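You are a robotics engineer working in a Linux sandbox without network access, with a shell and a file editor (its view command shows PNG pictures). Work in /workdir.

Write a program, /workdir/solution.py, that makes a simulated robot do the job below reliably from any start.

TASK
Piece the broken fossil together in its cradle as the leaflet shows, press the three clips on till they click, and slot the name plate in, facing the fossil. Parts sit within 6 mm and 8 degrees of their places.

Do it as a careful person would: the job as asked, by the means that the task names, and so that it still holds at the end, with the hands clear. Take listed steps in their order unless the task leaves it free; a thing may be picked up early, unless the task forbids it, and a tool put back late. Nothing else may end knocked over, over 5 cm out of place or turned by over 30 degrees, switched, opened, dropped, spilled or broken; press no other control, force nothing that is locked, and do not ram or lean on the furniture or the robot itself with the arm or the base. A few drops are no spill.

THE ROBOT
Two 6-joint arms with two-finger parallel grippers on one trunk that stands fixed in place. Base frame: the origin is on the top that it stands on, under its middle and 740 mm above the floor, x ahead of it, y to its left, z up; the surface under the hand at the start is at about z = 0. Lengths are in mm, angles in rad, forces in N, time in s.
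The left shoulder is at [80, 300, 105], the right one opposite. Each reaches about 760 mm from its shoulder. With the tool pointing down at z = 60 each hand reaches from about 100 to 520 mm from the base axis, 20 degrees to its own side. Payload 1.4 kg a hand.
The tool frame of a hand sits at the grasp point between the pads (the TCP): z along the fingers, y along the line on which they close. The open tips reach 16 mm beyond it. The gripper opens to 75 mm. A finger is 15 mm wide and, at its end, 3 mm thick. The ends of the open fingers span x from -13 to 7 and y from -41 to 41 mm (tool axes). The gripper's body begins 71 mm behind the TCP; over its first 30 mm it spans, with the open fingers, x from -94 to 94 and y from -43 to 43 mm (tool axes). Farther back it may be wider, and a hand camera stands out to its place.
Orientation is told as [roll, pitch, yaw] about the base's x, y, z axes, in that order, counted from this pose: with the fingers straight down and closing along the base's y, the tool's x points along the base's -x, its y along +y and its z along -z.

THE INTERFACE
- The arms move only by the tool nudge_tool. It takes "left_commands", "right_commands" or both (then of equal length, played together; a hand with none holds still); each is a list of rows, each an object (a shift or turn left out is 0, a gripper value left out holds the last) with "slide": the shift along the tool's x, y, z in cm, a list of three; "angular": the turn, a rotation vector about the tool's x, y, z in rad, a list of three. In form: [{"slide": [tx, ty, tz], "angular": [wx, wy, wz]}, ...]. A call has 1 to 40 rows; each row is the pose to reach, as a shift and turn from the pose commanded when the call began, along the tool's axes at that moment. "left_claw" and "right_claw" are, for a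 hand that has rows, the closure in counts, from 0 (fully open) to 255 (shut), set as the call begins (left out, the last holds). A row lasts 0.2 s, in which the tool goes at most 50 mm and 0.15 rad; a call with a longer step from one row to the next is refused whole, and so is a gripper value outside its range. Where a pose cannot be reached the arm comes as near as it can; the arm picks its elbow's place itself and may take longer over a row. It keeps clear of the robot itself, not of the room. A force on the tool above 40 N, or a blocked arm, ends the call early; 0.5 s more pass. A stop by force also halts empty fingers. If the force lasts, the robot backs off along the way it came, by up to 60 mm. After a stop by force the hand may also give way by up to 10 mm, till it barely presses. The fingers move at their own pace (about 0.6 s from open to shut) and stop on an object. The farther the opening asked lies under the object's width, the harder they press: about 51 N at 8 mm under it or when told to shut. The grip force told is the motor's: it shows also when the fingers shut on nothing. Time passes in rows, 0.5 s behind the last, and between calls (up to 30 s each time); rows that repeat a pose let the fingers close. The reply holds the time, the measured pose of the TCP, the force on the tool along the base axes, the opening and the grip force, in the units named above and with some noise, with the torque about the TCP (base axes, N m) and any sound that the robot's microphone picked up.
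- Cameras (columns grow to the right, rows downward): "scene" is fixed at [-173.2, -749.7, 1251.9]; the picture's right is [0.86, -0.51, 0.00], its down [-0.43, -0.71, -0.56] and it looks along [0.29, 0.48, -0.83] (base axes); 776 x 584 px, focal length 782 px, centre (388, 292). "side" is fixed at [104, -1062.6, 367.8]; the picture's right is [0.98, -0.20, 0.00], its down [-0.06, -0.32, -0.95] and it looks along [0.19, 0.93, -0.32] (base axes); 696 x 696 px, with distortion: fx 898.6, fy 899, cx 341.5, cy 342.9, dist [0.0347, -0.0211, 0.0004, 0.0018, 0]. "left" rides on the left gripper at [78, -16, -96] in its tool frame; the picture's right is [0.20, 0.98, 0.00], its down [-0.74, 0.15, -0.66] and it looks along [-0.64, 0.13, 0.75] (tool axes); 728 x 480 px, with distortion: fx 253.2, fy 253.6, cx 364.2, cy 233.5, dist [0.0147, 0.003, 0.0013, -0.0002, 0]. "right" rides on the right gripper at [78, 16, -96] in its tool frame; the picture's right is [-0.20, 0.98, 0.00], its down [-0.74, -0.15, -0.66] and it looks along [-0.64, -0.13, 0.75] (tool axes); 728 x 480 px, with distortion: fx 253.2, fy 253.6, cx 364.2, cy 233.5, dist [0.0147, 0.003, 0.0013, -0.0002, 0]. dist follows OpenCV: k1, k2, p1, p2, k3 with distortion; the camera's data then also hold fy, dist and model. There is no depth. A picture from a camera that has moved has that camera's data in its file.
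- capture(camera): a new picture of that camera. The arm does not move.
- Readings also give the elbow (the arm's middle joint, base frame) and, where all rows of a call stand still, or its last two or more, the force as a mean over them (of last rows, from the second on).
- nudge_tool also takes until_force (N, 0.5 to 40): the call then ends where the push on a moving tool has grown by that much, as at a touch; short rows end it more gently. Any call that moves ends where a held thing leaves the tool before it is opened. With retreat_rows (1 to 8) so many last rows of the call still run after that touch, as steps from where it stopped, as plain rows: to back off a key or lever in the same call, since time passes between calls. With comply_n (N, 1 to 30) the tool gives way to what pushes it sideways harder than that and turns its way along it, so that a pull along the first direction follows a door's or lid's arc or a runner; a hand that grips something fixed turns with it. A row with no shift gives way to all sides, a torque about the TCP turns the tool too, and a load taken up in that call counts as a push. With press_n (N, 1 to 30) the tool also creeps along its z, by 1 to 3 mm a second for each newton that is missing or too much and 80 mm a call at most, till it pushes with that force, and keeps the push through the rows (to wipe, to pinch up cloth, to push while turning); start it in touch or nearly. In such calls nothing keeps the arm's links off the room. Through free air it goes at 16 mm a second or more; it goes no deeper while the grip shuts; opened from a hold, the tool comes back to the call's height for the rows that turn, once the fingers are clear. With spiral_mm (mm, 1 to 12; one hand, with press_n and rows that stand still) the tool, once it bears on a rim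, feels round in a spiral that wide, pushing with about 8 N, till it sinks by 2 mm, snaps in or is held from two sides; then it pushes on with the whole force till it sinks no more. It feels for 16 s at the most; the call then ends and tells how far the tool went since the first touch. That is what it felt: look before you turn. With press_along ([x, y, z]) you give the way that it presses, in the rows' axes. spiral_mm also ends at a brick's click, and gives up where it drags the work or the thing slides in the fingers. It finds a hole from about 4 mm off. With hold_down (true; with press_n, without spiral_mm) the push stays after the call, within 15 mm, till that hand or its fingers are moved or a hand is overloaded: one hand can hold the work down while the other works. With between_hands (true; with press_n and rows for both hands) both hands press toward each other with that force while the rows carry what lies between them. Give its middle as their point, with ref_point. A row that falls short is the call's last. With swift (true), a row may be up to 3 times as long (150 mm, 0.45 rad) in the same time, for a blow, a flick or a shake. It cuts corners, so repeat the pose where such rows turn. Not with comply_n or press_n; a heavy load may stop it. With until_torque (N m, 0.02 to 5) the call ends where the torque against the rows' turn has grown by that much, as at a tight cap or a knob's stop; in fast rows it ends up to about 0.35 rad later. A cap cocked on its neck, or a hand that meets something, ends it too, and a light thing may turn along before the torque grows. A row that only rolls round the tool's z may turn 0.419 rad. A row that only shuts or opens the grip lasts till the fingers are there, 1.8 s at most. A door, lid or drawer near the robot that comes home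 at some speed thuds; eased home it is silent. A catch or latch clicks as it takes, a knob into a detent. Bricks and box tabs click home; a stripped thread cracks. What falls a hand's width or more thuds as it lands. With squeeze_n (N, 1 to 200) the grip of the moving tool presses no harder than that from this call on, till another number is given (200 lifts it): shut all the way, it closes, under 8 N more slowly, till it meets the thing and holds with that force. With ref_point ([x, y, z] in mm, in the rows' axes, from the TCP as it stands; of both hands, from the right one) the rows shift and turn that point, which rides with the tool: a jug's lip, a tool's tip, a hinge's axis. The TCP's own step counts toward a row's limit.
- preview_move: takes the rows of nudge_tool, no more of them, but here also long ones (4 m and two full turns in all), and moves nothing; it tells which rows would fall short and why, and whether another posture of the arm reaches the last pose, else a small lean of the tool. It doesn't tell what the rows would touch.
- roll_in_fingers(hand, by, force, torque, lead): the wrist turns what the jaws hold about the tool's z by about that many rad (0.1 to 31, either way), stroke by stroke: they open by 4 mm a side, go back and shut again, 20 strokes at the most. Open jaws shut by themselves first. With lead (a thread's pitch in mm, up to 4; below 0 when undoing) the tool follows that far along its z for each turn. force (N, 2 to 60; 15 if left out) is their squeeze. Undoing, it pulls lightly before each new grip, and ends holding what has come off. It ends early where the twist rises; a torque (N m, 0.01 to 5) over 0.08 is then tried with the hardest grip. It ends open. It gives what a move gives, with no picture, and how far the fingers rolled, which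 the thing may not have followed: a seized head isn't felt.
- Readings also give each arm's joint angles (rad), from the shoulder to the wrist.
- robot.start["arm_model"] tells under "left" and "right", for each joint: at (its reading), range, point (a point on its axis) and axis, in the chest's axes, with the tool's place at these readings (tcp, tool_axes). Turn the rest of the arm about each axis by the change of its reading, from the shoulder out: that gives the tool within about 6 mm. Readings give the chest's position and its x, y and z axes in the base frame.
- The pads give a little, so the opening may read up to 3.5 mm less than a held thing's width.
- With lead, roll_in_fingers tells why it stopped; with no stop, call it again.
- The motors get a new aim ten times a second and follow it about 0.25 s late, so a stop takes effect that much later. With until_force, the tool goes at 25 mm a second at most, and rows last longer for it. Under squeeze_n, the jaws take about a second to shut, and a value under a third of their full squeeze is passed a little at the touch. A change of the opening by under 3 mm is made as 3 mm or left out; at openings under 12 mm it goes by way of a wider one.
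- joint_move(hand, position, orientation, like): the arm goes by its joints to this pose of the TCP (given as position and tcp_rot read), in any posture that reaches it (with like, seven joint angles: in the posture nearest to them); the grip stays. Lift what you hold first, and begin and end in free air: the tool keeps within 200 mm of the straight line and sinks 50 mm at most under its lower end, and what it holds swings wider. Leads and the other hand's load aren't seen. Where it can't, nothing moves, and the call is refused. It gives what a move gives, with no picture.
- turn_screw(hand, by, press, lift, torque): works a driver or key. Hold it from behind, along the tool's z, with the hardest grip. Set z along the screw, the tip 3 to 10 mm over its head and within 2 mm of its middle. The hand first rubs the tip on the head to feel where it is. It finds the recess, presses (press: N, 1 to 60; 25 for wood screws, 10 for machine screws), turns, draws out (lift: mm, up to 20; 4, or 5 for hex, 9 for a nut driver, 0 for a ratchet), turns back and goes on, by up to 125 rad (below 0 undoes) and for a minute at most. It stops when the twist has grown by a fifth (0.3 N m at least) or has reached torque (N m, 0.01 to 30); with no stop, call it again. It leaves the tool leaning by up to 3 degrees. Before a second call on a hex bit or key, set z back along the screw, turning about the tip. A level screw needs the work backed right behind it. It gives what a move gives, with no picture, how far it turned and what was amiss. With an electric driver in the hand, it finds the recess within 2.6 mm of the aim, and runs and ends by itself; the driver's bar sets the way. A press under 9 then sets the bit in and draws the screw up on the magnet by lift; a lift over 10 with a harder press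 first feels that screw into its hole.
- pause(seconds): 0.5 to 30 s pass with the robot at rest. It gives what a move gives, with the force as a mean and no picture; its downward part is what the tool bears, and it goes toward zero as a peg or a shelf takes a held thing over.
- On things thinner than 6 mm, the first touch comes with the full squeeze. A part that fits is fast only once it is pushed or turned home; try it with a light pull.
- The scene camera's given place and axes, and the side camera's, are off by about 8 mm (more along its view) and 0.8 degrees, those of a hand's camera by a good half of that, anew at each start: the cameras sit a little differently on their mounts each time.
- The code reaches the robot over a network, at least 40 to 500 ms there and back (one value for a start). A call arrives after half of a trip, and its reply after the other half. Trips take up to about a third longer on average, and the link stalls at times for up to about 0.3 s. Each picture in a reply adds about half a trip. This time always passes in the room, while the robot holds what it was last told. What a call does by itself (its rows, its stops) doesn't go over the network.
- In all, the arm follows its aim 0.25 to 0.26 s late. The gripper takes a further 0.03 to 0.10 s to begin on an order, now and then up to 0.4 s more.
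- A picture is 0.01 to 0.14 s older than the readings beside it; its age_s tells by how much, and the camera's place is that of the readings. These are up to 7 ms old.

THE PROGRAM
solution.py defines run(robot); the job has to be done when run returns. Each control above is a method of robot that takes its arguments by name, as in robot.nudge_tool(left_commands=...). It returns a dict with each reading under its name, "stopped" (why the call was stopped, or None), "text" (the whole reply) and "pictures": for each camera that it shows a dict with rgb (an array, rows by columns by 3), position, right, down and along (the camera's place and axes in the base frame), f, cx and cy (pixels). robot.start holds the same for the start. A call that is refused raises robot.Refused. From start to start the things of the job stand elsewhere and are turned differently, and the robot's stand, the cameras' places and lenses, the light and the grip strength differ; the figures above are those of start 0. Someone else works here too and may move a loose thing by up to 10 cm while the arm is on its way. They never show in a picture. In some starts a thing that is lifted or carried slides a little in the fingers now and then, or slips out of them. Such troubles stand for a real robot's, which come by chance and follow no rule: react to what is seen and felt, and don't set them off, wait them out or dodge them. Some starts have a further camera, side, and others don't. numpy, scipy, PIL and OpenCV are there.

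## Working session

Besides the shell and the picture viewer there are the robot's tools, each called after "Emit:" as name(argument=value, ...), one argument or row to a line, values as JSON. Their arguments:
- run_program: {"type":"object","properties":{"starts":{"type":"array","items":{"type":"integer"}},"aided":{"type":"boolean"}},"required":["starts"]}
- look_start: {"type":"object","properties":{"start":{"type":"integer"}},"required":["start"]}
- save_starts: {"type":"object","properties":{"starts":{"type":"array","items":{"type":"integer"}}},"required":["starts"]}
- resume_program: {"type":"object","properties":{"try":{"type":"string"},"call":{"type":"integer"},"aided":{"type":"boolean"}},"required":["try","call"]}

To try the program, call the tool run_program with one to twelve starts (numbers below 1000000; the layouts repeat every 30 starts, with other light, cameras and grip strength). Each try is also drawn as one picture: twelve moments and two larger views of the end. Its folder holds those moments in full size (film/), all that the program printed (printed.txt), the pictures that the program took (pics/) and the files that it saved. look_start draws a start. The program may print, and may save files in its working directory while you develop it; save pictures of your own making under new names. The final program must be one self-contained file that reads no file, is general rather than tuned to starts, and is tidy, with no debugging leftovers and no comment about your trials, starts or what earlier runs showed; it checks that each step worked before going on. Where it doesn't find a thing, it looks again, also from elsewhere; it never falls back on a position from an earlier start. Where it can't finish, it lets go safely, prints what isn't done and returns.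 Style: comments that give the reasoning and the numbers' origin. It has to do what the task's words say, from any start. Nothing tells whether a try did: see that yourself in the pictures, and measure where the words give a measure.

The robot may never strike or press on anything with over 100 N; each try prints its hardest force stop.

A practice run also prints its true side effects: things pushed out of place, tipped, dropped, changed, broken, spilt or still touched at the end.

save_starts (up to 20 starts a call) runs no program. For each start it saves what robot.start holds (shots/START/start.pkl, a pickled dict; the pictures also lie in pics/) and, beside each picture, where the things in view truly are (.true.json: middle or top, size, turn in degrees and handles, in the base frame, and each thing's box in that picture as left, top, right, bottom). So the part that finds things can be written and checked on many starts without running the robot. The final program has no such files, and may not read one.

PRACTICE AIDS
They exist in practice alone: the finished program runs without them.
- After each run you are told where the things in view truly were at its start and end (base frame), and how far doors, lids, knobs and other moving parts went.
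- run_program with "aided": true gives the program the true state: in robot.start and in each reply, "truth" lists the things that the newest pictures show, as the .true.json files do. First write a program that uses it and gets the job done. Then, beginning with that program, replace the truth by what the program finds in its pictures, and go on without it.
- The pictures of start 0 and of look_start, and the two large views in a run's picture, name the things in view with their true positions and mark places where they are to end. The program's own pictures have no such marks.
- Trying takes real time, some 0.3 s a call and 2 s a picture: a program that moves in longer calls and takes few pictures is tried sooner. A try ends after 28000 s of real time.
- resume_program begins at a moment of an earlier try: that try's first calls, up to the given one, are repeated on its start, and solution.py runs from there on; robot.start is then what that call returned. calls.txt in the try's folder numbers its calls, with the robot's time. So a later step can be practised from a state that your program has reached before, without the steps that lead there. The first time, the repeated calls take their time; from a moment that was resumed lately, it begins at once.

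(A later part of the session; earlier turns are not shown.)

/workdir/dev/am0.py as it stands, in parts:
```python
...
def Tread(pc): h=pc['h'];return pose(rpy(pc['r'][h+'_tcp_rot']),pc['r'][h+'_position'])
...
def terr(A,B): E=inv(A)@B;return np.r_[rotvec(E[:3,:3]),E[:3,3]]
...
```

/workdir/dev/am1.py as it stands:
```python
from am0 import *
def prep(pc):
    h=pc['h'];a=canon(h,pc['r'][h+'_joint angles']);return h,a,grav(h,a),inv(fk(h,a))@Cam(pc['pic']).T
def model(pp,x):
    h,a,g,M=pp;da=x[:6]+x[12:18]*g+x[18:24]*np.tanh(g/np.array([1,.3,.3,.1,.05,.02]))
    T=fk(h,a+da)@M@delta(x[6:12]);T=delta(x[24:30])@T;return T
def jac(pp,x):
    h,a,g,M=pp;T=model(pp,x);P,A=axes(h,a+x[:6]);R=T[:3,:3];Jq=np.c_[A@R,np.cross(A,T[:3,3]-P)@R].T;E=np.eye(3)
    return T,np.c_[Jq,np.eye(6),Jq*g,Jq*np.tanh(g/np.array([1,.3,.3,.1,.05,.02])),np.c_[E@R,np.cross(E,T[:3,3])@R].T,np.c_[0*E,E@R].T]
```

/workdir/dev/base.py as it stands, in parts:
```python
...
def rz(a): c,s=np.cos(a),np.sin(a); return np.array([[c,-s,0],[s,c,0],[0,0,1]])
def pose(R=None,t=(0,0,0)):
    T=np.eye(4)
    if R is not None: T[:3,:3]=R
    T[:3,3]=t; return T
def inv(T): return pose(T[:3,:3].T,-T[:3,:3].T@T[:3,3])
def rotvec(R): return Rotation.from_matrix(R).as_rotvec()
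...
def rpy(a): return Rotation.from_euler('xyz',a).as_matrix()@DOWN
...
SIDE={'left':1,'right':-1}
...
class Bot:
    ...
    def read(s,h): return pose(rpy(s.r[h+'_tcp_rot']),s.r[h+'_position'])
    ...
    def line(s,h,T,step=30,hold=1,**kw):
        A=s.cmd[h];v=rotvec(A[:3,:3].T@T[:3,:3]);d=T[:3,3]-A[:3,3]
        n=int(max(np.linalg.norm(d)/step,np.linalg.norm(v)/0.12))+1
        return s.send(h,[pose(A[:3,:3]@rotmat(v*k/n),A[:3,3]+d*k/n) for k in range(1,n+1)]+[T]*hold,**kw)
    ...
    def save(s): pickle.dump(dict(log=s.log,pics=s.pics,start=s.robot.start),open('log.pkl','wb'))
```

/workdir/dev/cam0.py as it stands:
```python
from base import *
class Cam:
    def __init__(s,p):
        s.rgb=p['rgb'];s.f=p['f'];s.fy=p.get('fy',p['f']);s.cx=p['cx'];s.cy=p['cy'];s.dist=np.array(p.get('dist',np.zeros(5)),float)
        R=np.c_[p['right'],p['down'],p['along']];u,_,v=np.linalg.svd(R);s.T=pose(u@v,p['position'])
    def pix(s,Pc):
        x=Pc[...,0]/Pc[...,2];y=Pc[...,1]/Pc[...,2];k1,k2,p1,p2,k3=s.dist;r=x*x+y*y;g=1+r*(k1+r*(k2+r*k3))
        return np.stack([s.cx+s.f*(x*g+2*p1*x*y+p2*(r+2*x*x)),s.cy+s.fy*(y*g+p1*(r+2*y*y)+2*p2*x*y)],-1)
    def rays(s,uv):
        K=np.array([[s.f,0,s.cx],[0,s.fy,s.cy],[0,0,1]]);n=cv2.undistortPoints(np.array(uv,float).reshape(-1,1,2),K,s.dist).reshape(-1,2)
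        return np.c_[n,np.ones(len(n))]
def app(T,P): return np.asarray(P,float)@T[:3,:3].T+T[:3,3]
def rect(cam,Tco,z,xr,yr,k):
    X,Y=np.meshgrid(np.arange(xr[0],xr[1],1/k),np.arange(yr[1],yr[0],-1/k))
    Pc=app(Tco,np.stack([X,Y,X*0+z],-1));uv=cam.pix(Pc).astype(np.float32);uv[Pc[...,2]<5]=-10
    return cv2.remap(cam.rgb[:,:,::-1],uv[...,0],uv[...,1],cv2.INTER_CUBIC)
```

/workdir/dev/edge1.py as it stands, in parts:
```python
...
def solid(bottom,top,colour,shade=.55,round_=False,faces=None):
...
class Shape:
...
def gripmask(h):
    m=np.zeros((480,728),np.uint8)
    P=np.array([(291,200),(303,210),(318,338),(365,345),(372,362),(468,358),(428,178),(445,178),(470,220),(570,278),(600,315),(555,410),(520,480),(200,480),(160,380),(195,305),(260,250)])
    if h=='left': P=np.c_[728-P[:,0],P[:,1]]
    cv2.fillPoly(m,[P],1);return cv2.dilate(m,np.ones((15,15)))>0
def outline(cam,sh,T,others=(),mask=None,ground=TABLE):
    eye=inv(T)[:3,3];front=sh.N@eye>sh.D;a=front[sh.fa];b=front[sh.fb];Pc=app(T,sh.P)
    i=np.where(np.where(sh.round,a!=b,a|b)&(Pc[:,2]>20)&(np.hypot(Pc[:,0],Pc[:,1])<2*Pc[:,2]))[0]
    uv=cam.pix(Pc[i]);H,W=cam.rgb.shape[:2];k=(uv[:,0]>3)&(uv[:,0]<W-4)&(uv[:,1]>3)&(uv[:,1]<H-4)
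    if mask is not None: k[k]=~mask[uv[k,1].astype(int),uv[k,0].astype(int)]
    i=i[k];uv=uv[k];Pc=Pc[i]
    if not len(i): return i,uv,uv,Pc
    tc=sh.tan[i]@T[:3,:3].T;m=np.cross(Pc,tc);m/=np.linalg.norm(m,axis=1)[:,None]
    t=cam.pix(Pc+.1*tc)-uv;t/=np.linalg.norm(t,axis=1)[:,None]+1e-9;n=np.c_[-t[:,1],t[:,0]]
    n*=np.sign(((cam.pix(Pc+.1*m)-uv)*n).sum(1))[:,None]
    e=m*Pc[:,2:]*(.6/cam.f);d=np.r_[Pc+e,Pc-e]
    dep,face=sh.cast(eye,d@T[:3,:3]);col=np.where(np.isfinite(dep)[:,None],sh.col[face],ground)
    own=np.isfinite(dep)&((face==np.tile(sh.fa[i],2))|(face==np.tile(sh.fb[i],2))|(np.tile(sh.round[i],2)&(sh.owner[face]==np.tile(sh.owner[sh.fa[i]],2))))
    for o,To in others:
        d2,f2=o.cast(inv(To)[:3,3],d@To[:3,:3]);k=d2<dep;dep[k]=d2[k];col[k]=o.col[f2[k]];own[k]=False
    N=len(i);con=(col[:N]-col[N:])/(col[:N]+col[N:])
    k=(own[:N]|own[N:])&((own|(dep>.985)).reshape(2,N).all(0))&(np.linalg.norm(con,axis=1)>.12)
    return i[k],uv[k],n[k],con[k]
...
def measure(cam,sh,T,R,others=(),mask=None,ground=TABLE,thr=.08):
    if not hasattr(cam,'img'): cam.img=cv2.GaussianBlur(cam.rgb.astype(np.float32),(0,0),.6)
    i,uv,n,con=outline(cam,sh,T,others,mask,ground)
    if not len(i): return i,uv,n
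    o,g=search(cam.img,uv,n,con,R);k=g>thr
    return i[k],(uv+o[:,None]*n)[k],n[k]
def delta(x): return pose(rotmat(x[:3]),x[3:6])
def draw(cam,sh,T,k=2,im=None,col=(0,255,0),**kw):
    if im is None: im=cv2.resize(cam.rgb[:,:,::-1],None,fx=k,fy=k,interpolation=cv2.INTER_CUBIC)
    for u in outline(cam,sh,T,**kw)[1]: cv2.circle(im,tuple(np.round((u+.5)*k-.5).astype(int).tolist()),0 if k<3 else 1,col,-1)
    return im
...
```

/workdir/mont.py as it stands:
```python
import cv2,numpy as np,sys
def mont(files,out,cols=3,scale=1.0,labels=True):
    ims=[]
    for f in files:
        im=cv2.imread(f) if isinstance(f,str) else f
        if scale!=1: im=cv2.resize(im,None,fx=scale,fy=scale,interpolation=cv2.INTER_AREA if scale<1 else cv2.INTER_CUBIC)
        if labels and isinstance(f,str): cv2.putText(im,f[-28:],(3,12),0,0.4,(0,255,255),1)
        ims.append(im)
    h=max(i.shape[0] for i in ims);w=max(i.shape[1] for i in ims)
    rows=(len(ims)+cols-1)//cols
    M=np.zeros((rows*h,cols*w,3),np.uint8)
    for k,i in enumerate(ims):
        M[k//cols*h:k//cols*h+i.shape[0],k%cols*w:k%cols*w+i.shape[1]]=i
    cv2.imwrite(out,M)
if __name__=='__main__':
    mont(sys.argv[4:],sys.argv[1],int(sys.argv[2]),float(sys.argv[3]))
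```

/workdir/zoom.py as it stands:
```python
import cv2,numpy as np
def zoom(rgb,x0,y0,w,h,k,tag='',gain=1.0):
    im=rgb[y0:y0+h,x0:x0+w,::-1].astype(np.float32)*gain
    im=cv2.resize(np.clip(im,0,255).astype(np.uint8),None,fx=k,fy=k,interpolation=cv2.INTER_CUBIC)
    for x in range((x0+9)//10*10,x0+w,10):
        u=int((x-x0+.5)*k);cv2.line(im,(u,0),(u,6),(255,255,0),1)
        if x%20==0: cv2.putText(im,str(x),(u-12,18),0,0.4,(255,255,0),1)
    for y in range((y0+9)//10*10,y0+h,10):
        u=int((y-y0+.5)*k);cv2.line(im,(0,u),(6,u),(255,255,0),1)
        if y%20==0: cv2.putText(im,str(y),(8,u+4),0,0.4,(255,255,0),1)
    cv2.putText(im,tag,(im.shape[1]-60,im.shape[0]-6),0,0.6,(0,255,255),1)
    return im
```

View /workdir/v/a.png

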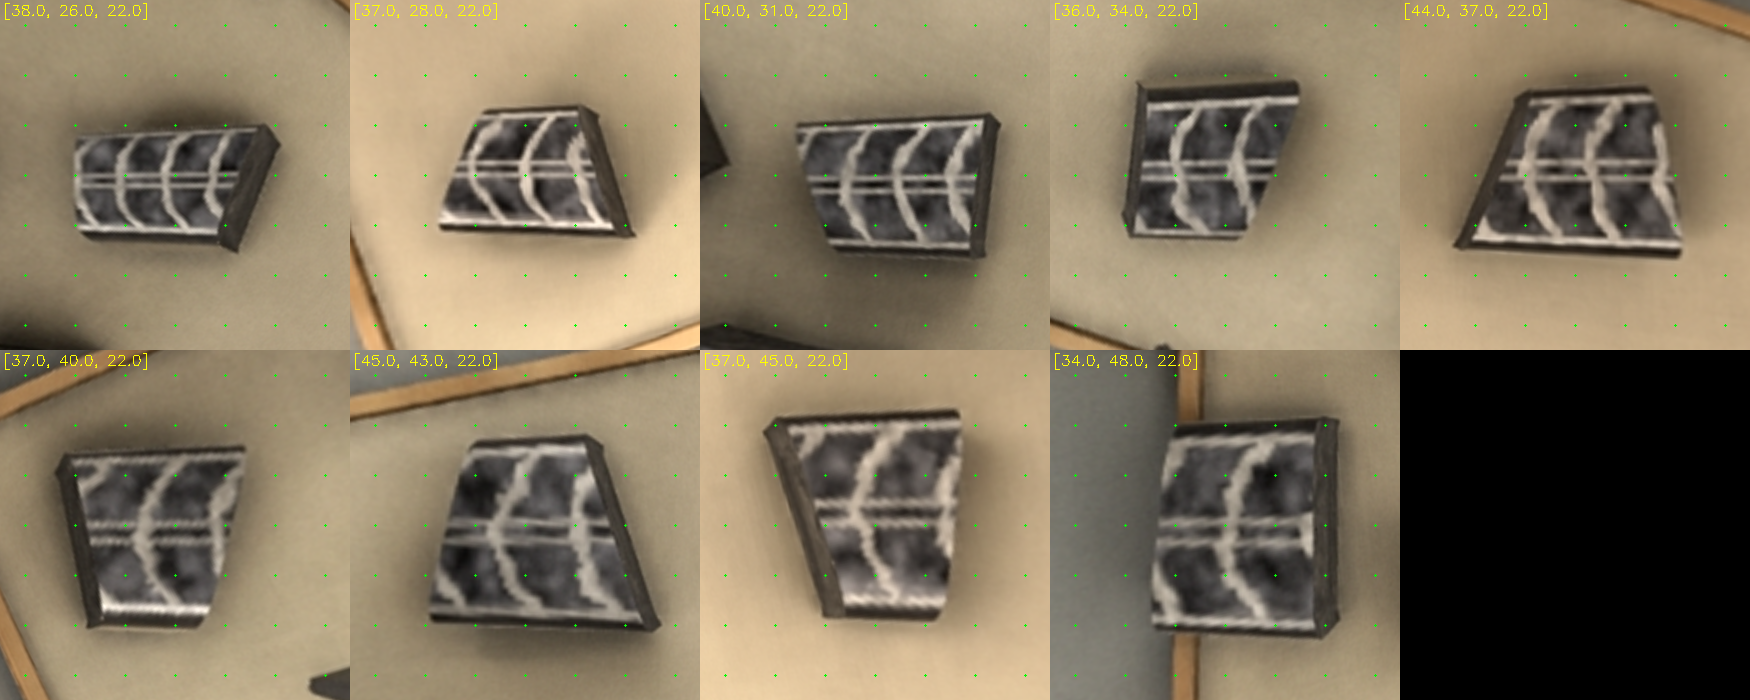

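```bash
cd /workdir && cat > t13.py <<'E'
import sys;sys.path.insert(0,'dev')
from am1 import *
from mont import mont
from zoom import zoom
X=pickle.load(open('armx.pkl','rb'));L=[]
for r in('006_start0','006_start17','006_start6'):
  d=pickle.load(open(f'runs/{r}/log.pkl','rb'))
  for pc in d['pics']:
    Tw=model(prep(pc),X[r,pc['h']]);c=Cam(pc['pic'])
    for t in d['start']['truth']:
        if t['name']!='fossil piece' or t['size'][1]<36: continue
        T=inv(Tw)@pose(rz(np.radians(t['yaw'])),t['centre']);e=inv(T)[:3,3];Pc=T[:3,3]
        if Pc[2]<40 or np.hypot(*Pc[:2])>1.5*Pc[2]: continue
        u=c.pix(Pc).astype(int)
        if 45<u[0]<680 and 35<u[1]<440 and not gripmask(pc['h'])[u[1]-25:u[1]+25,u[0]-25:u[0]+25].any() and abs(e[0])>1.5*abs(e[1]): L.append((Pc[2]+e[2]*.8,zoom(c.rgb,u[0]-45,u[1]-35,90,70,4,gain=1.8)))
L.sort(key=lambda a:a[0]);s=pickle.load(open('shots/0/start.pkl','rb'))['pictures']['side']['rgb']
mont([l[1] for l in L[:3]]+[zoom(s,405,430,90,70,4,gain=1.8),zoom(s,465,390,90,70,4,gain=1.8)],'v/a.png',5,1)
d=pickle.load(open(f'runs/006_start0/log.pkl','rb'));F=[pc for pc in d['pics'] if pc['tag']=='finger']
print([pc['r'][pc['h']+'_width'] for pc in F])
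mont([zoom(F[i]['pic']['rgb'],160,160,460,270,2,gain=2) for i in(0,2,3,4)],'v/b.png',2,1)
E
python3 t13.py
```

```text
[75.1, 50.0, 25.2, 0.0, 75.1, 50.0, 25.2, 0.0]
```

View /workdir/v/a.png

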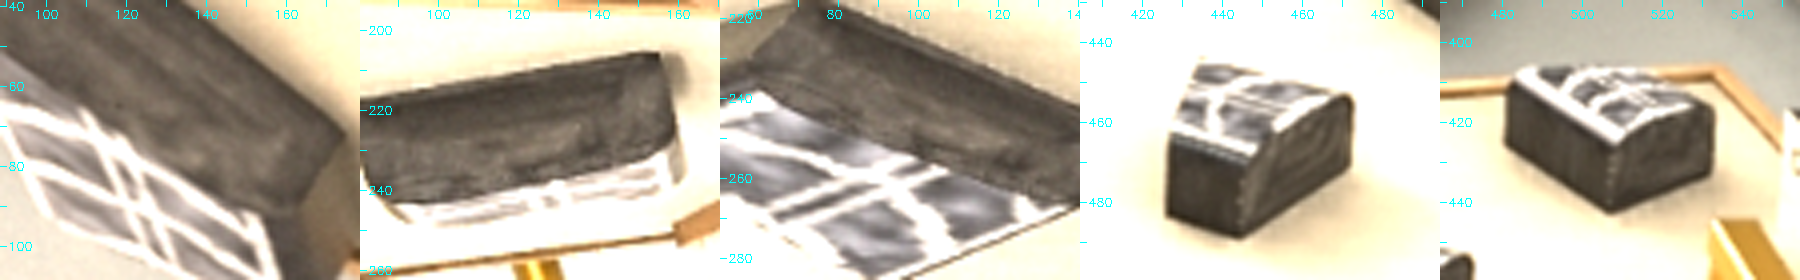

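View /workdir/v/b.png

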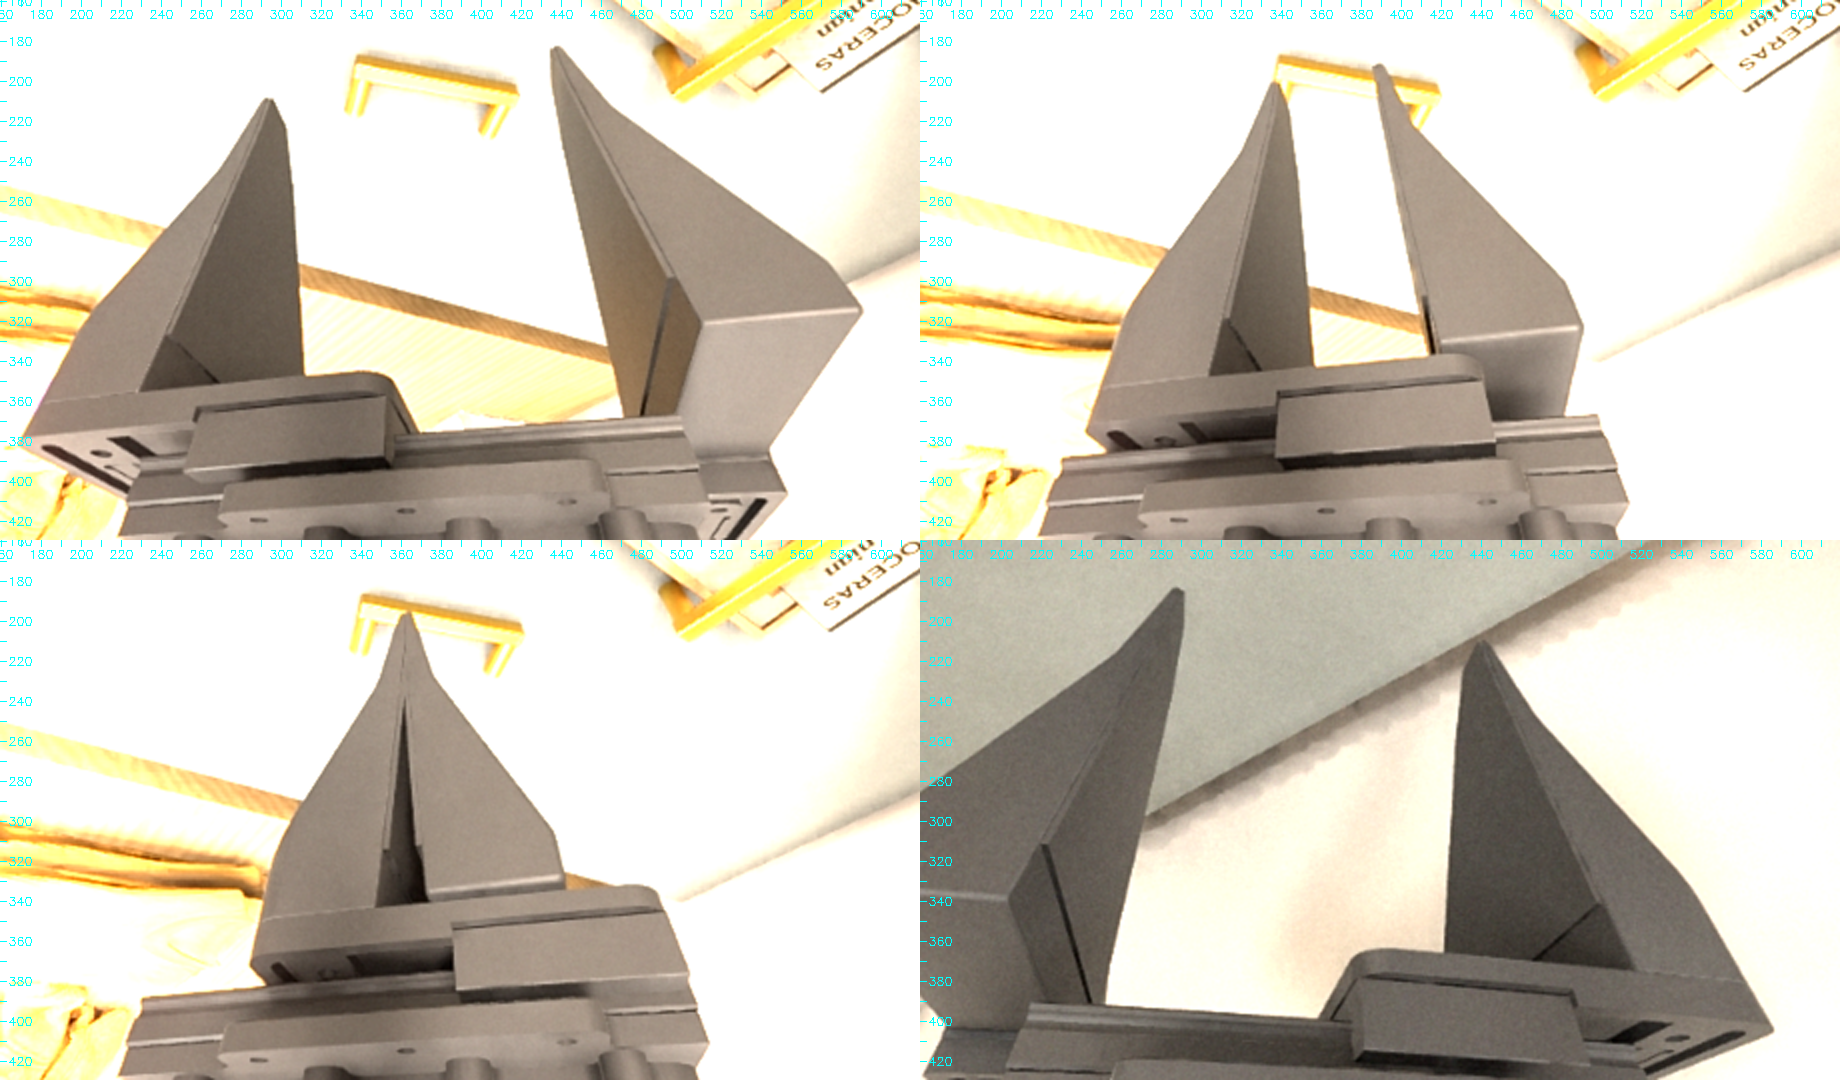

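```bash
cd /workdir && cat > t14.py <<'E'
import sys;sys.path.insert(0,'dev')
from am1 import *
X=pickle.load(open('armx.pkl','rb'));d=pickle.load(open(f'runs/006_start0/log.pkl','rb'));F=[pc for pc in d['pics'] if pc['tag']=='finger']
pc=F[0];c=Cam(pc['pic']);M=inv(Tread(pc))@c.T;print(M);M=M@delta(X['006_start0','right'][6:12]);T=inv(M)
print(inv(Tread(F[4]))@Cam(F[4]['pic']).T)
for name,obs in dict(tip=[(1,75,438,183),(-1,75,294,209),(1,25,389,192),(-1,25,338,201)],kink=[(1,75,464,211),(-1,75,270,243),(1,25,407,222),(-1,25,321,234)],kink2=[(1,75,572,291),(-1,75,201,321),(1,25,482,300),(-1,25,267,313),(1,0,436,305),(-1,0,299,310)],
   pad=[(1,75,495,299),(-1,75,244,327),(-1,25,313,318),(1,25,412,308)],baseo=[(1,75,590,316),(1,25,491,323),(1,0,442,328)],basei=[(1,75,511,321),(1,25,418,329),(1,0,373,334)],far=[(-1,75,302,221),(1,75,436,196),(-1,25,343,213)]).items():
    f=lambda x:np.concatenate([c.pix(app(T,[x[0],s*(w/2+x[1]),x[2]]))-(u,v) for s,w,u,v in obs])
    r=least_squares(f,[0,0,0.]);print(name,r.x,abs(r.fun).max().round(1))
f=lambda x:np.concatenate([[0]])
for u,s in(((311,346),-1),((472,367),1)):
    print(c.rays([u])@M[:3,:3].T)
E
python3 t14.py
```

```text
[[ -0.203  -0.738  -0.643  78.8  ]
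 [  0.979  -0.153  -0.133  15.436]
 [  0.     -0.657   0.754 -95.975]
 [  0.      0.      0.      1.   ]]
[[  0.202  -0.739  -0.642  78.206]
 [  0.979   0.152   0.133 -15.991]
 [ -0.001  -0.656   0.755 -97.105]
 [  0.      0.      0.      1.   ]]
tip [ 8.338  0.617 12.703] 1.1
kink [  8.684   6.236 -12.762] 2.5
kink2 [  4.946  24.191 -50.26 ] 6.8
pad [  9.205   2.721 -54.706] 3.0
baseo [  7.658  23.171 -61.307] 1.6
basei [  9.323   3.364 -61.824] 0.8
far [-0.669  0.011 14.063] 1.7
[[-0.929 -0.405  0.459]]
[[-1.116  0.201  0.406]]
```

```bash
cd /workdir && cat >> dev/edge1.py <<'E'
def bundle2(build,p,names,obs,Ts,priors,Rs,step,prior=1.,free_from=0,**kw):
    """obs: dict(cam,key,t (index into Ts),pre (camera<-frame, fixed),mask, c (optional index of a camera correction)); priors: 6 weights for each T"""
    keys=sorted(set(o['key'] for o in obs));counts={k:Shape(build(p,k),step).counts for k in keys};T0=list(Ts)
    for it,R in enumerate(Rs):
        nm=names if it>=free_from else [];K=len(nm)
        SH={k:Shape(build(p,k),step,counts[k]) for k in keys}
        DP={k:np.array([(Shape(build({**p,n:p[n]+.01},k),step,counts[k]).P-SH[k].P)*100 for n in nm]).reshape(K,len(SH[k].P),3) for k in keys}
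        H=np.zeros((K+6*len(Ts),)*2);g=np.zeros(len(H));H[:K,:K]+=np.eye(K)*prior;res=[]
        for o in obs:
            c=o['cam'];sh=SH[o['key']];j=o['t'];T=o.get('pre',np.eye(4))@Ts[j]
            i,uv,n=measure(c,sh,T,R,mask=o['mask'],**kw)
            if 'sel' in o: k=o['sel'](sh.P[i]);i,uv,n=i[k],uv[k],n[k]
            Pc=app(T,sh.P[i]);u=c.pix(Pc);r=((u-uv)*n).sum(1);res.append(r);o['res']=r
            G=np.stack([((c.pix(Pc+.01*T[:3,a])-u)*n).sum(1)*100 for a in range(3)],1)
            J=np.c_[np.einsum('knc,nc->nk',DP[o['key']][:,i],G),np.cross(sh.P[i],G),G];w=1/(1+(r/(R/3))**2)
            ix=np.r_[np.arange(K),K+6*j+np.arange(6)];H[np.ix_(ix,ix)]+=J.T@(J*w[:,None]);g[ix]+=J.T@(w*r)
        for j,T in enumerate(Ts):
            ix=K+6*j+np.arange(6);E=inv(T0[j])@T;W=priors[j] if np.ndim(priors[j])==2 else np.diag(priors[j]);H[np.ix_(ix,ix)]+=W;g[ix]+=W@np.r_[rotvec(E[:3,:3]),E[:3,3]]
        x=-np.linalg.solve(H,g)
        for n,v in zip(nm,x): p[n]+=v
        Ts=[T@delta(e) for T,e in zip(Ts,x[K:].reshape(-1,6))]
    print(np.median(abs(np.concatenate(res))).round(2),sum(map(len,res)),{k:round(float(v),2) for k,v in p.items()})
    return p,Ts
def skew(v): return np.array([[0,-v[2],v[1]],[v[2],0,-v[0]],[-v[1],v[0],0]])
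def adj(T): R=T[:3,:3];return np.block([[R,np.zeros((3,3))],[skew(T[:3,3])@R,R]])
E
cat > t15.py <<'E'
import sys;sys.path.insert(0,'dev')
from am1 import *
from mont import mont
X=pickle.load(open('armx.pkl','rb'))
def fingers(p,w):
    S=[]
    for s in(1,-1):
        sec=[[(p['xa%d'%k],s*(w/2+p['yi%d'%k]),p['z%d'%k]),(p['xa%d'%k],s*(w/2+p['yo%d'%k]),p['z%d'%k]),(p['xb%d'%k],s*(w/2+p['yo%d'%k]),p['z%d'%k]),(p['xb%d'%k],s*(w/2+p['yi%d'%k]),p['z%d'%k])] for k in range(4)]
        S+=[solid(a,b,STEEL,shade=1) for a,b in zip(sec,sec[1:])]
    return S
p=dict(z0=13,xa0=7.5,xb0=2,yi0=0,yo0=1.5,z1=11,xa1=7.5,xb1=-4,yi1=0,yo1=2,z2=-12,xa2=8,xb2=-20,yi2=.8,yo2=6,z3=-52,xa3=8,xb3=-50,yi3=2.5,yo3=23)
obs=[];Ts=[];pri=[];mask=np.zeros((480,728),bool);mask[300:]=1
for s in range(30):
    d=pickle.load(open(f'shots/{s}/start.pkl','rb'))
    for h in SIDE:
        c=Cam(d['pictures'][h]);M=inv(pose(rpy(d[h+'_tcp_rot']),d[h+'_position']))@c.T
        obs.append(dict(cam=c,key=75,t=len(Ts),mask=mask,h=h));Ts.append(inv(M));A=adj(inv(M));pri.append(A.T@np.diag(1/np.array([.005]*3+[2.5,2.5,5])**2)@A)
for h in SIDE:
    MM=np.array([inv(T) for T,o in zip(Ts,obs) if o['h']==h]);print(MM.mean(0).round(4).tolist(),MM.std(0)[:3,3])
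N=len(Ts)
for r in('006_start0','006_start17','006_start6'):
    d=pickle.load(open(f'runs/{r}/log.pkl','rb'))
    for h in SIDE:
        M=np.mean([inv(T) for T,o in zip(Ts[:N],obs) if o['h']==h],0)@delta(X[r,h][6:12])
        for pc in d['pics']:
            if pc['h']==h and (pc['tag']=='finger' and pc['r'][h+'_width']>5): obs.append(dict(cam=Cam(pc['pic']),key=round(pc['r'][h+'_width']/25)*25,t=len(Ts),mask=mask,h=h))
        Ts.append(inv(M));A=adj(inv(M));pri.append(A.T@np.diag(1/np.array([.002]*3+[1,1,1])**2)@A)
T0=list(Ts)
p,Ts=bundle2(fingers,p,[k for k in p if k not in('z3',)],obs,Ts,pri,[12]*4+[8]*4+[5]*4+[3]*5+[2]*6,1.5,free_from=2,prior=5)
E=np.array([terr(inv(a),inv(b)) for a,b in zip(T0,Ts)])*([57.3]*3+[1]*3)
print(E[:N].mean(0),E[:N].std(0));print(E[N:]);print(np.sort([np.mean(abs(o['res'])<.7) for o in obs]).round(2)[::5])
pickle.dump((p,Ts),open('fi.pkl','wb'))
mont([draw(o['cam'],Shape(fingers(p,o['key']),1),Ts[o['t']],4,mask=mask)[650:1200,900:2050] for o in (obs[1],obs[-1])],'v/a.png',1,1)
E
time python3 t15.py
```

```text
[[0.2025, -0.7384, -0.6432, 78.2594], [0.9793, 0.1529, 0.1329, -16.1846], [0.0002, -0.6568, 0.7541, -97.1056], [0.0, 0.0, 0.0, 1.0]] [0.406 0.41  0.194]
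[[-0.2029, -0.7384, -0.6432, 78.1553], [0.9792, -0.1533, -0.133, 16.1505], [-0.0004, -0.6568, 0.7541, -95.9878], [0.0, 0.0, 0.0, 1.0]] [0.721 0.68  0.159]
0.12 10956 {'z0': 13.71, 'xa0': 6.76, 'xb0': 2.43, 'yi0': 1.94, 'yo0': 1.1, 'z1': 14.94, 'xa1': 5.51, 'xb1': -6.08, 'yi1': -0.15, 'yo1': 2.85, 'z2': -11.17, 'xa2': 5.52, 'xb2': -29.46, 'yi2': 0.64, 'yo2': 7.44, 'z3': -52.0, 'xa3': 5.46, 'xb3': -60.29, 'yi3': 3.28, 'yo3': 24.53}
[-0.022  0.042  0.011  0.39  -0.744  0.797] [0.189 0.132 0.228 2.471 2.601 4.759]
[[ 0.014  0.004  0.169  0.428  0.417  0.515]
 [-0.022 -0.104  0.105  0.536  0.641 -0.255]
 [ 0.102  0.055 -0.041 -0.109 -0.153  1.539]
 [-0.051 -0.003  0.007 -0.029  0.214  0.507]
 [ 0.012  0.056 -0.078 -0.568 -0.254  1.174]
 [-0.044 -0.113  0.182  0.272  0.781 -0.044]]
[0.91 0.96 0.97 0.98 0.98 0.98 0.99 0.99 0.99 0.99 0.99 0.99 0.99 1.   1.   1.  ]
real	0m8.220s
user	0m7.848s
sys	0m0.541s
```

View /workdir/v/a.png

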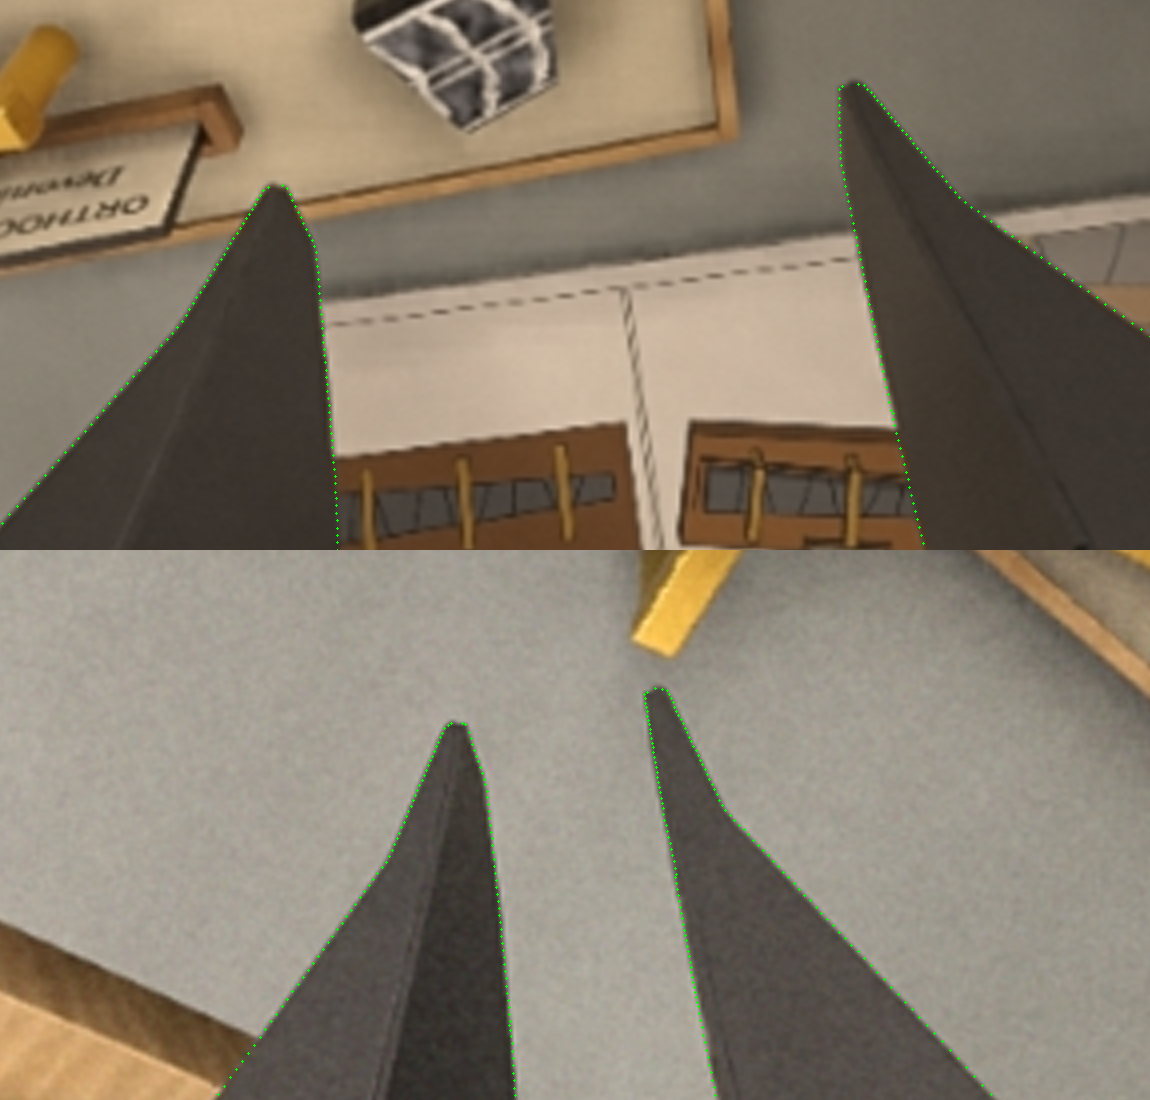

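```bash
cd /workdir && cat > dev/data0.py <<'E'
from am1 import *
X=pickle.load(open('armx.pkl','rb'))
def views(name,rmax=200,minpix=25):
    for r,key in(('005_start0','006_start0'),('006_start0',)*2,('006_start17',)*2,('006_start6',)*2):
        d=pickle.load(open(f'runs/{r}/log.pkl','rb'))
        for pc in d['pics']:
            if pc['tag'] in('finger','leaflet'): continue
            Tw=model(prep(pc),X[key,pc['h']]);c=Cam(pc['pic']);m=gripmask(pc['h'])
            for t in d['start']['truth']:
                if t['name']!=name: continue
                Pc=app(inv(Tw),t['centre'])
                if Pc[2]<40 or np.hypot(*Pc[:2])>1.3*Pc[2] or np.linalg.norm(Pc)>rmax: continue
                u=c.pix(Pc).astype(int)
                if minpix<u[0]<728-minpix and minpix<u[1]<480-minpix and not m[u[1]-minpix:u[1]+minpix,u[0]-minpix:u[0]+minpix].any(): yield c,Tw,t,m
E
cat > t16.py <<'E'
import sys;sys.path.insert(0,'dev')
from data0 import *
from mont import mont
W=[26,28,31,34,37,40,43,45,48]
def piece(p,k):
    w=p['w%d'%k];ends=[]
    sec=[(-1,0,0),(1,0,0),(1,0,p['hs']),(1,p['bw'],p['hb']),(.5,0,p['hm']),(0,0,22),(-.5,0,p['hm']),(-1,p['bw'],p['hb']),(-1,0,p['hs'])]
    for s,t in((-1,p['a%d'%k]/57.3),(1,p['b%d'%k]/57.3)):
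        x0=s*p['l%d'%k]/2;e=[]
        for f,b,z in sec:
            y=(f*(w+p['k']/57.3*x0)-np.sign(f)*b)/(1-f*p['k']/57.3*t);e.append((x0+y*t,y,z))
        ends.append(e)
    return [solid(*ends,(40,37,34),shade=1,faces={i:(105,103,105) for i in(5,6,7,8)})]
p=dict(k=2.55,hs=16,bw=1.5,hb=18.5,hm=21.2)
sl=[0,.36,-.33,.08,.37,-.15,.2,-.33,.1,0];L=[34,28,34,30,34,30,34,29,31]
for k in range(9): p.update({'w%d'%k:12.1+1.4*k,'l%d'%k:L[k],'a%d'%k:sl[k]*57.3,'b%d'%k:sl[k+1]*57.3})
obs=[];Ts=[];pri=[];TT=[]
for c,Tw,t,m in views('fossil piece',190):
    k=W.index(t['size'][1]);V=Shape(piece(p,k),5).V;P=pose(rz(np.radians(t['yaw'])),t['centre'][:2]+[t['centre'][2]-11])@pose(None,[-(V[:,0].max()+V[:,0].min())/2,0,0])
    obs.append(dict(cam=c,key=k,t=len(Ts),mask=m));Ts.append(inv(Tw)@P);pri.append(.3/np.array([.004,.004,.02,2.5,2.5,.7])**2)
print(np.bincount([o['key'] for o in obs]))
p,Ts=bundle2(piece,p,list(p),obs,Ts,pri,[8]*3+[6]*4+[4]*4+[3]*5+[2]*6,1.2,free_from=2,prior=2,ground=BOARD)
for k in range(9): print(np.ptp(Shape(piece(p,k),5).V,axis=0).round(1),end='')
print(sum(p['l%d'%k] for k in range(9)));print(np.sort([np.mean(abs(o['res'])<.7) for o in obs]).round(2)[::8])
pickle.dump((p,Ts),open('pi.pkl','wb'));ims=[]
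for j in np.argsort([T[2,3] for T in Ts])[5:55:5]:
    o=obs[j];u=np.clip(o['cam'].pix(app(Ts[j],[0,0,11])).astype(int),60,None);ims.append(draw(o['cam'],Shape(piece(p,o['key']),2),Ts[j],3)[(u[1]-60)*3:(u[1]+60)*3,(u[0]-60)*3:(u[0]+60)*3])
mont(ims,'v/a.png',5,1)
E
time python3 t16.py
```

```text
[7 3 9 6 3 7 7 6 7]
0.33 8324 {'k': 2.44, 'hs': 13.25, 'bw': 2.62, 'hb': 19.18, 'hm': 20.35, 'w0': 12.48, 'l0': 32.39, 'a0': -0.06, 'b0': 24.01, 'w1': 13.97, 'l1': 27.81, 'a1': 22.19, 'b1': -17.02, 'w2': 14.96, 'l2': 33.78, 'a2': -17.03, 'b2': 6.97, 'w3': 16.26, 'l3': 26.63, 'a3': 6.66, 'b3': 24.28, 'w4': 17.95, 'l4': 31.93, 'a4': 24.13, 'b4': -16.02, 'w5': 19.01, 'l5': 28.49, 'a5': -11.56, 'b5': 14.21, 'w6': 20.42, 'l6': 33.48, 'a6': 14.42, 'b6': -18.52, 'w7': 21.85, 'l7': 27.66, 'a7': -19.01, 'b7': 4.92, 'w8': 22.9, 'l8': 31.34, 'a8': 6.45, 'b8': -0.02}
[38.  26.4 22. ][37.3 29.1 22. ][39.9 31.4 22. ][35.7 33.7 22. ][44.4 37.3 22. ][37.1 39.2 22. ][45.3 42.3 22. ][36.5 44.9 22. ][33.8 47.1 22. ]273.5191066708327
[0.38 0.6  0.69 0.76 0.79 0.83 0.91]
real	0m9.586s
user	0m9.499s
sys	0m0.280s
```

View /workdir/v/a.png

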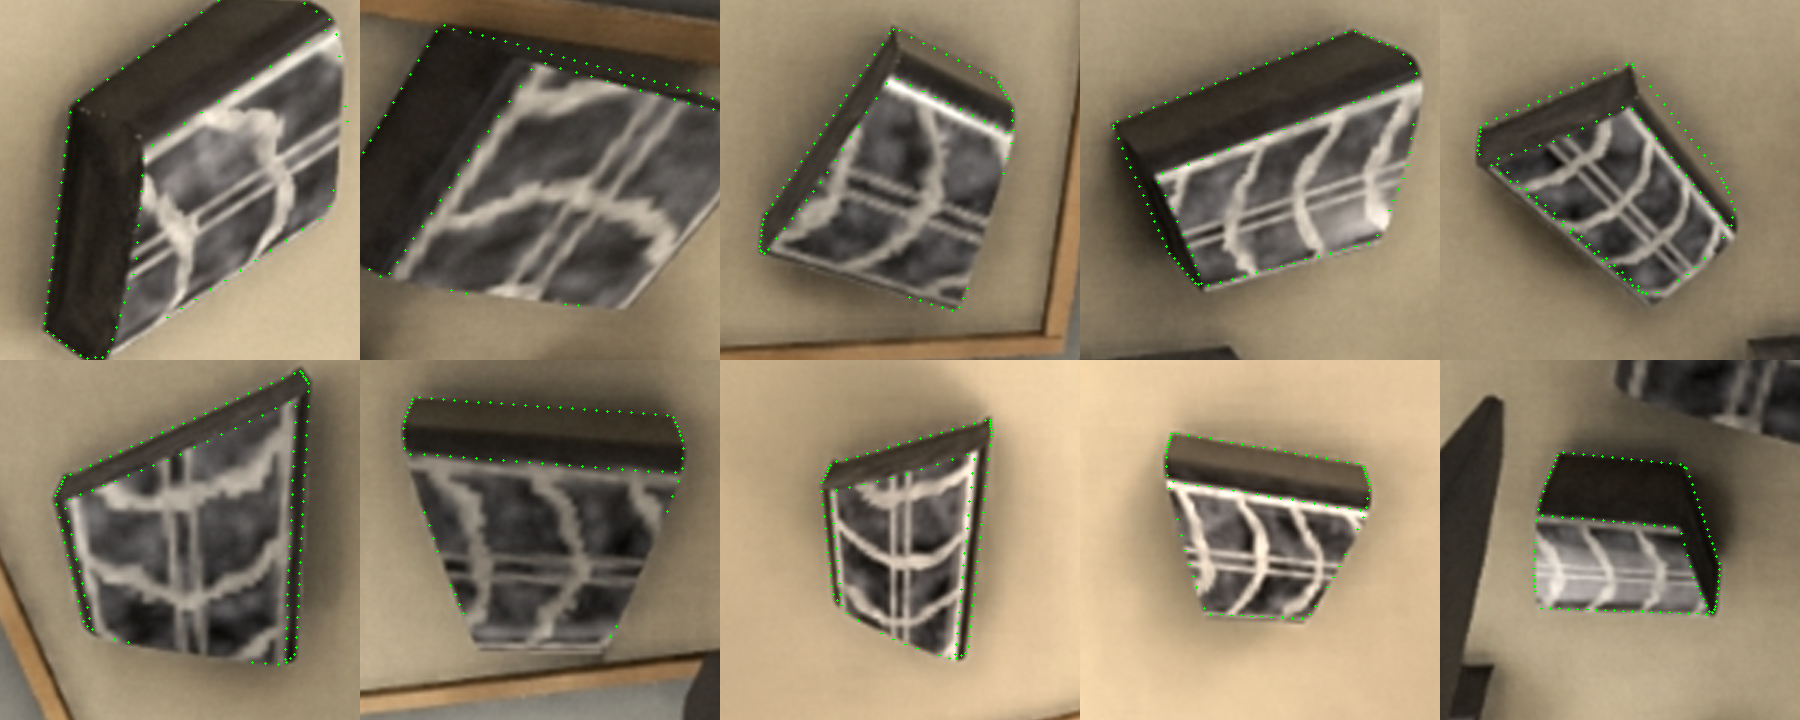

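```bash
cd /workdir && python3 - <<'E'
s=open('dev/edge1.py').read()
s=s.replace("(np.tile(sh.round[i],2)&(sh.owner","(np.tile((a!=b)[i],2)&(sh.owner")
open('dev/edge1.py','w').write(s)
E
cat > t16.py <<'E'
import sys;sys.path.insert(0,'dev')
from data0 import *
from mont import mont
W=[26,28,31,34,37,40,43,45,48];LB=[38,37,40,36,44,37,45,37,34]
def cx(p,k): return -140+sum(p['l%d'%j] for j in range(k))+p['l%d'%k]/2+(k+.5)*(280-sum(p['l%d'%j] for j in range(9)))/9
CX={}
def piece(p,k):
    K=13/280;w=17.5+p['dw']+K*CX[k];ends=[];dome=lambda f:p['top']-p['c']*f*f
    fs=[p['f4'],p['f3'],p['f2']/10,p['f1']/10];fs=[f/20 for f in fs]
    half=[(1,0),(1,p['hs'])]+[(f,dome(f)) for f in fs];sec=half+[(-f,z) for f,z in half[::-1]]
    for s,t in((-1,p['a%d'%k]/57.3),(1,p['a%d'%(k+1)]/57.3)):
        x0=s*p['l%d'%k]/2;e=[]
        for f,z in sec:
            y=f*(w+K*x0)/(1-f*K*t);e.append((x0+y*t,y,z))
        ends.append(e)
    Wh=(195,190,182);Gr=(78,76,80)
    return [solid(*ends,(40,37,34),shade=1,faces=dict(zip(range(4,11),(Wh,Gr,Wh,Gr,Wh,Gr,Wh))))]
q=pickle.load(open('pi.pkl','rb'))[0] if len(sys.argv)<2 else None
p=dict(dw=0,top=22,c=3.5,hs=14,f4=17.6,f3=15.8,f2=30,f1=12,a9=0)
for k in range(9): p.update({'l%d'%k:q['l%d'%k],'a%d'%k:q['a%d'%k] if k==0 else (q['a%d'%k]+q['b%d'%(k-1)])/2})
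p['a0']=0
for k in range(9): CX[k]=cx(p,k)
obs=[];Ts=[];pri=[];TT=[]
for c,Tw,t,m in views('fossil piece',215):
    if t['tilt']: continue
    k=W.index(t['size'][1]);V=Shape(piece(p,k),5).V;P=pose(rz(np.radians(t['yaw'])),t['centre'][:2]+[t['centre'][2]-11])@pose(None,[-(V[:,0].max()+V[:,0].min())/2,0,0])
    obs.append(dict(cam=c,key=k,t=len(Ts),mask=m));Ts.append(inv(Tw)@P);pri.append(.3/np.array([.004,.004,.02,2.5,2.5,.7])**2)
print(np.bincount([o['key'] for o in obs]))
names=[k for k in p if k not in('a0','a9')]
p,Ts=bundle2(piece,p,names,obs,Ts,pri,[10]*3+[6]*4+[4]*4+[3]*5+[2]*6,1.2,free_from=7,prior=2,ground=BOARD)
q=np.array([np.mean(abs(o['res'])<.7) for o in obs]);print(np.sort(q).round(2)[::8]);k=np.where(q>.65)[0]
obs=[{**obs[j],'t':i} for i,j in enumerate(k)];Ts=[Ts[j] for j in k]
p,Ts=bundle2(piece,p,names,obs,Ts,pri,[3]*5+[2]*6,1.2,prior=2,ground=BOARD)
for k in range(9): print(np.ptp(Shape(piece(p,k),5).V,axis=0).round(1)[:2],end='')
print(sum(p['l%d'%k] for k in range(9)),[round(cx(p,k),1) for k in range(9)])
pickle.dump((p,Ts,CX),open('pi2.pkl','wb'))
acc=np.zeros((56*5,290*5));ws=acc+1e-6;Xg,Yg=np.meshgrid(np.arange(290*5)/5-145,28-np.arange(56*5)/5);F=Yg/(17.5+13/280*Xg)
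for o,T in zip(obs,Ts):
    k=o['key'];e=inv(T)[:3,3]
    if e[2]/np.linalg.norm(e)<.75: continue
    x=Xg-cx(p,k);m=(abs(F)<.9)&(x-Yg*p['a%d'%k]/57.3>-p['l%d'%k]/2)&(x-Yg*p['a%d'%(k+1)]/57.3<p['l%d'%k]/2)
    uv=o['cam'].pix(app(T,np.dstack([x,Yg,p['top']-p['c']*F*F]))).astype(np.float32);g=cv2.remap(o['cam'].rgb[...,1].astype(np.float32),uv[...,0],uv[...,1],2);g/=np.percentile(g[m],95);acc+=g*m;ws+=m
tex=acc/ws;np.save('tex.npy',tex);im=cv2.cvtColor(np.clip(tex*220,0,255).astype(np.uint8),8)
for x in range(-140,141,10): cv2.line(im,((x+145)*5,0),((x+145)*5,6),(0,255,0));cv2.putText(im,str(x),((x+145)*5-12,18),0,.35,(0,255,0))
cv2.imwrite('v/a.png',im)
E
time python3 t16.py
```

```text
[ 7  6  9  6  5  7 10  8  8]
0.22 19559 {'dw': 0.3, 'top': 20.8, 'c': 2.04, 'hs': 13.76, 'f4': 16.96, 'f3': 15.12, 'f2': 26.65, 'f1': 9.51, 'a9': 0.0, 'l0': 32.21, 'a0': 0.0, 'l1': 27.52, 'a1': 23.42, 'l2': 33.59, 'a2': -17.19, 'l3': 26.6, 'a3': 6.9, 'l4': 33.99, 'a4': 24.0, 'l5': 28.8, 'a5': -11.39, 'l6': 33.72, 'a6': 14.16, 'l7': 27.86, 'a7': -18.27, 'l8': 31.82, 'a8': 5.49}
[0.64 0.82 0.84 0.87 0.88 0.91 0.92 0.94 0.96]
0.21 19350 {'dw': 0.26, 'top': 20.85, 'c': 2.02, 'hs': 13.99, 'f4': 17.02, 'f3': 15.16, 'f2': 26.73, 'f1': 9.53, 'a9': 0.0, 'l0': 32.13, 'a0': 0.0, 'l1': 27.42, 'a1': 23.54, 'l2': 33.58, 'a2': -17.21, 'l3': 26.6, 'a3': 6.88, 'l4': 33.97, 'a4': 24.05, 'l5': 28.87, 'a5': -11.44, 'l6': 33.71, 'a6': 14.09, 'l7': 27.87, 'a7': -18.27, 'l8': 31.89, 'a8': 5.43}
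[37.5 25.6][36.9 28.2][39.7 31.4][35.7 34. ][44.7 37.1][37.5 39.7][45.5 42.9][36.8 45.5][34.  48.5]276.0503042688675 [np.float64(-123.7), np.float64(-93.5), np.float64(-62.6), np.float64(-32.0), np.float64(-1.3), np.float64(30.6), np.float64(62.3), np.float64(93.5), np.float64(123.8)]
real	0m13.274s
user	0m13.015s
sys	0m0.518s
```

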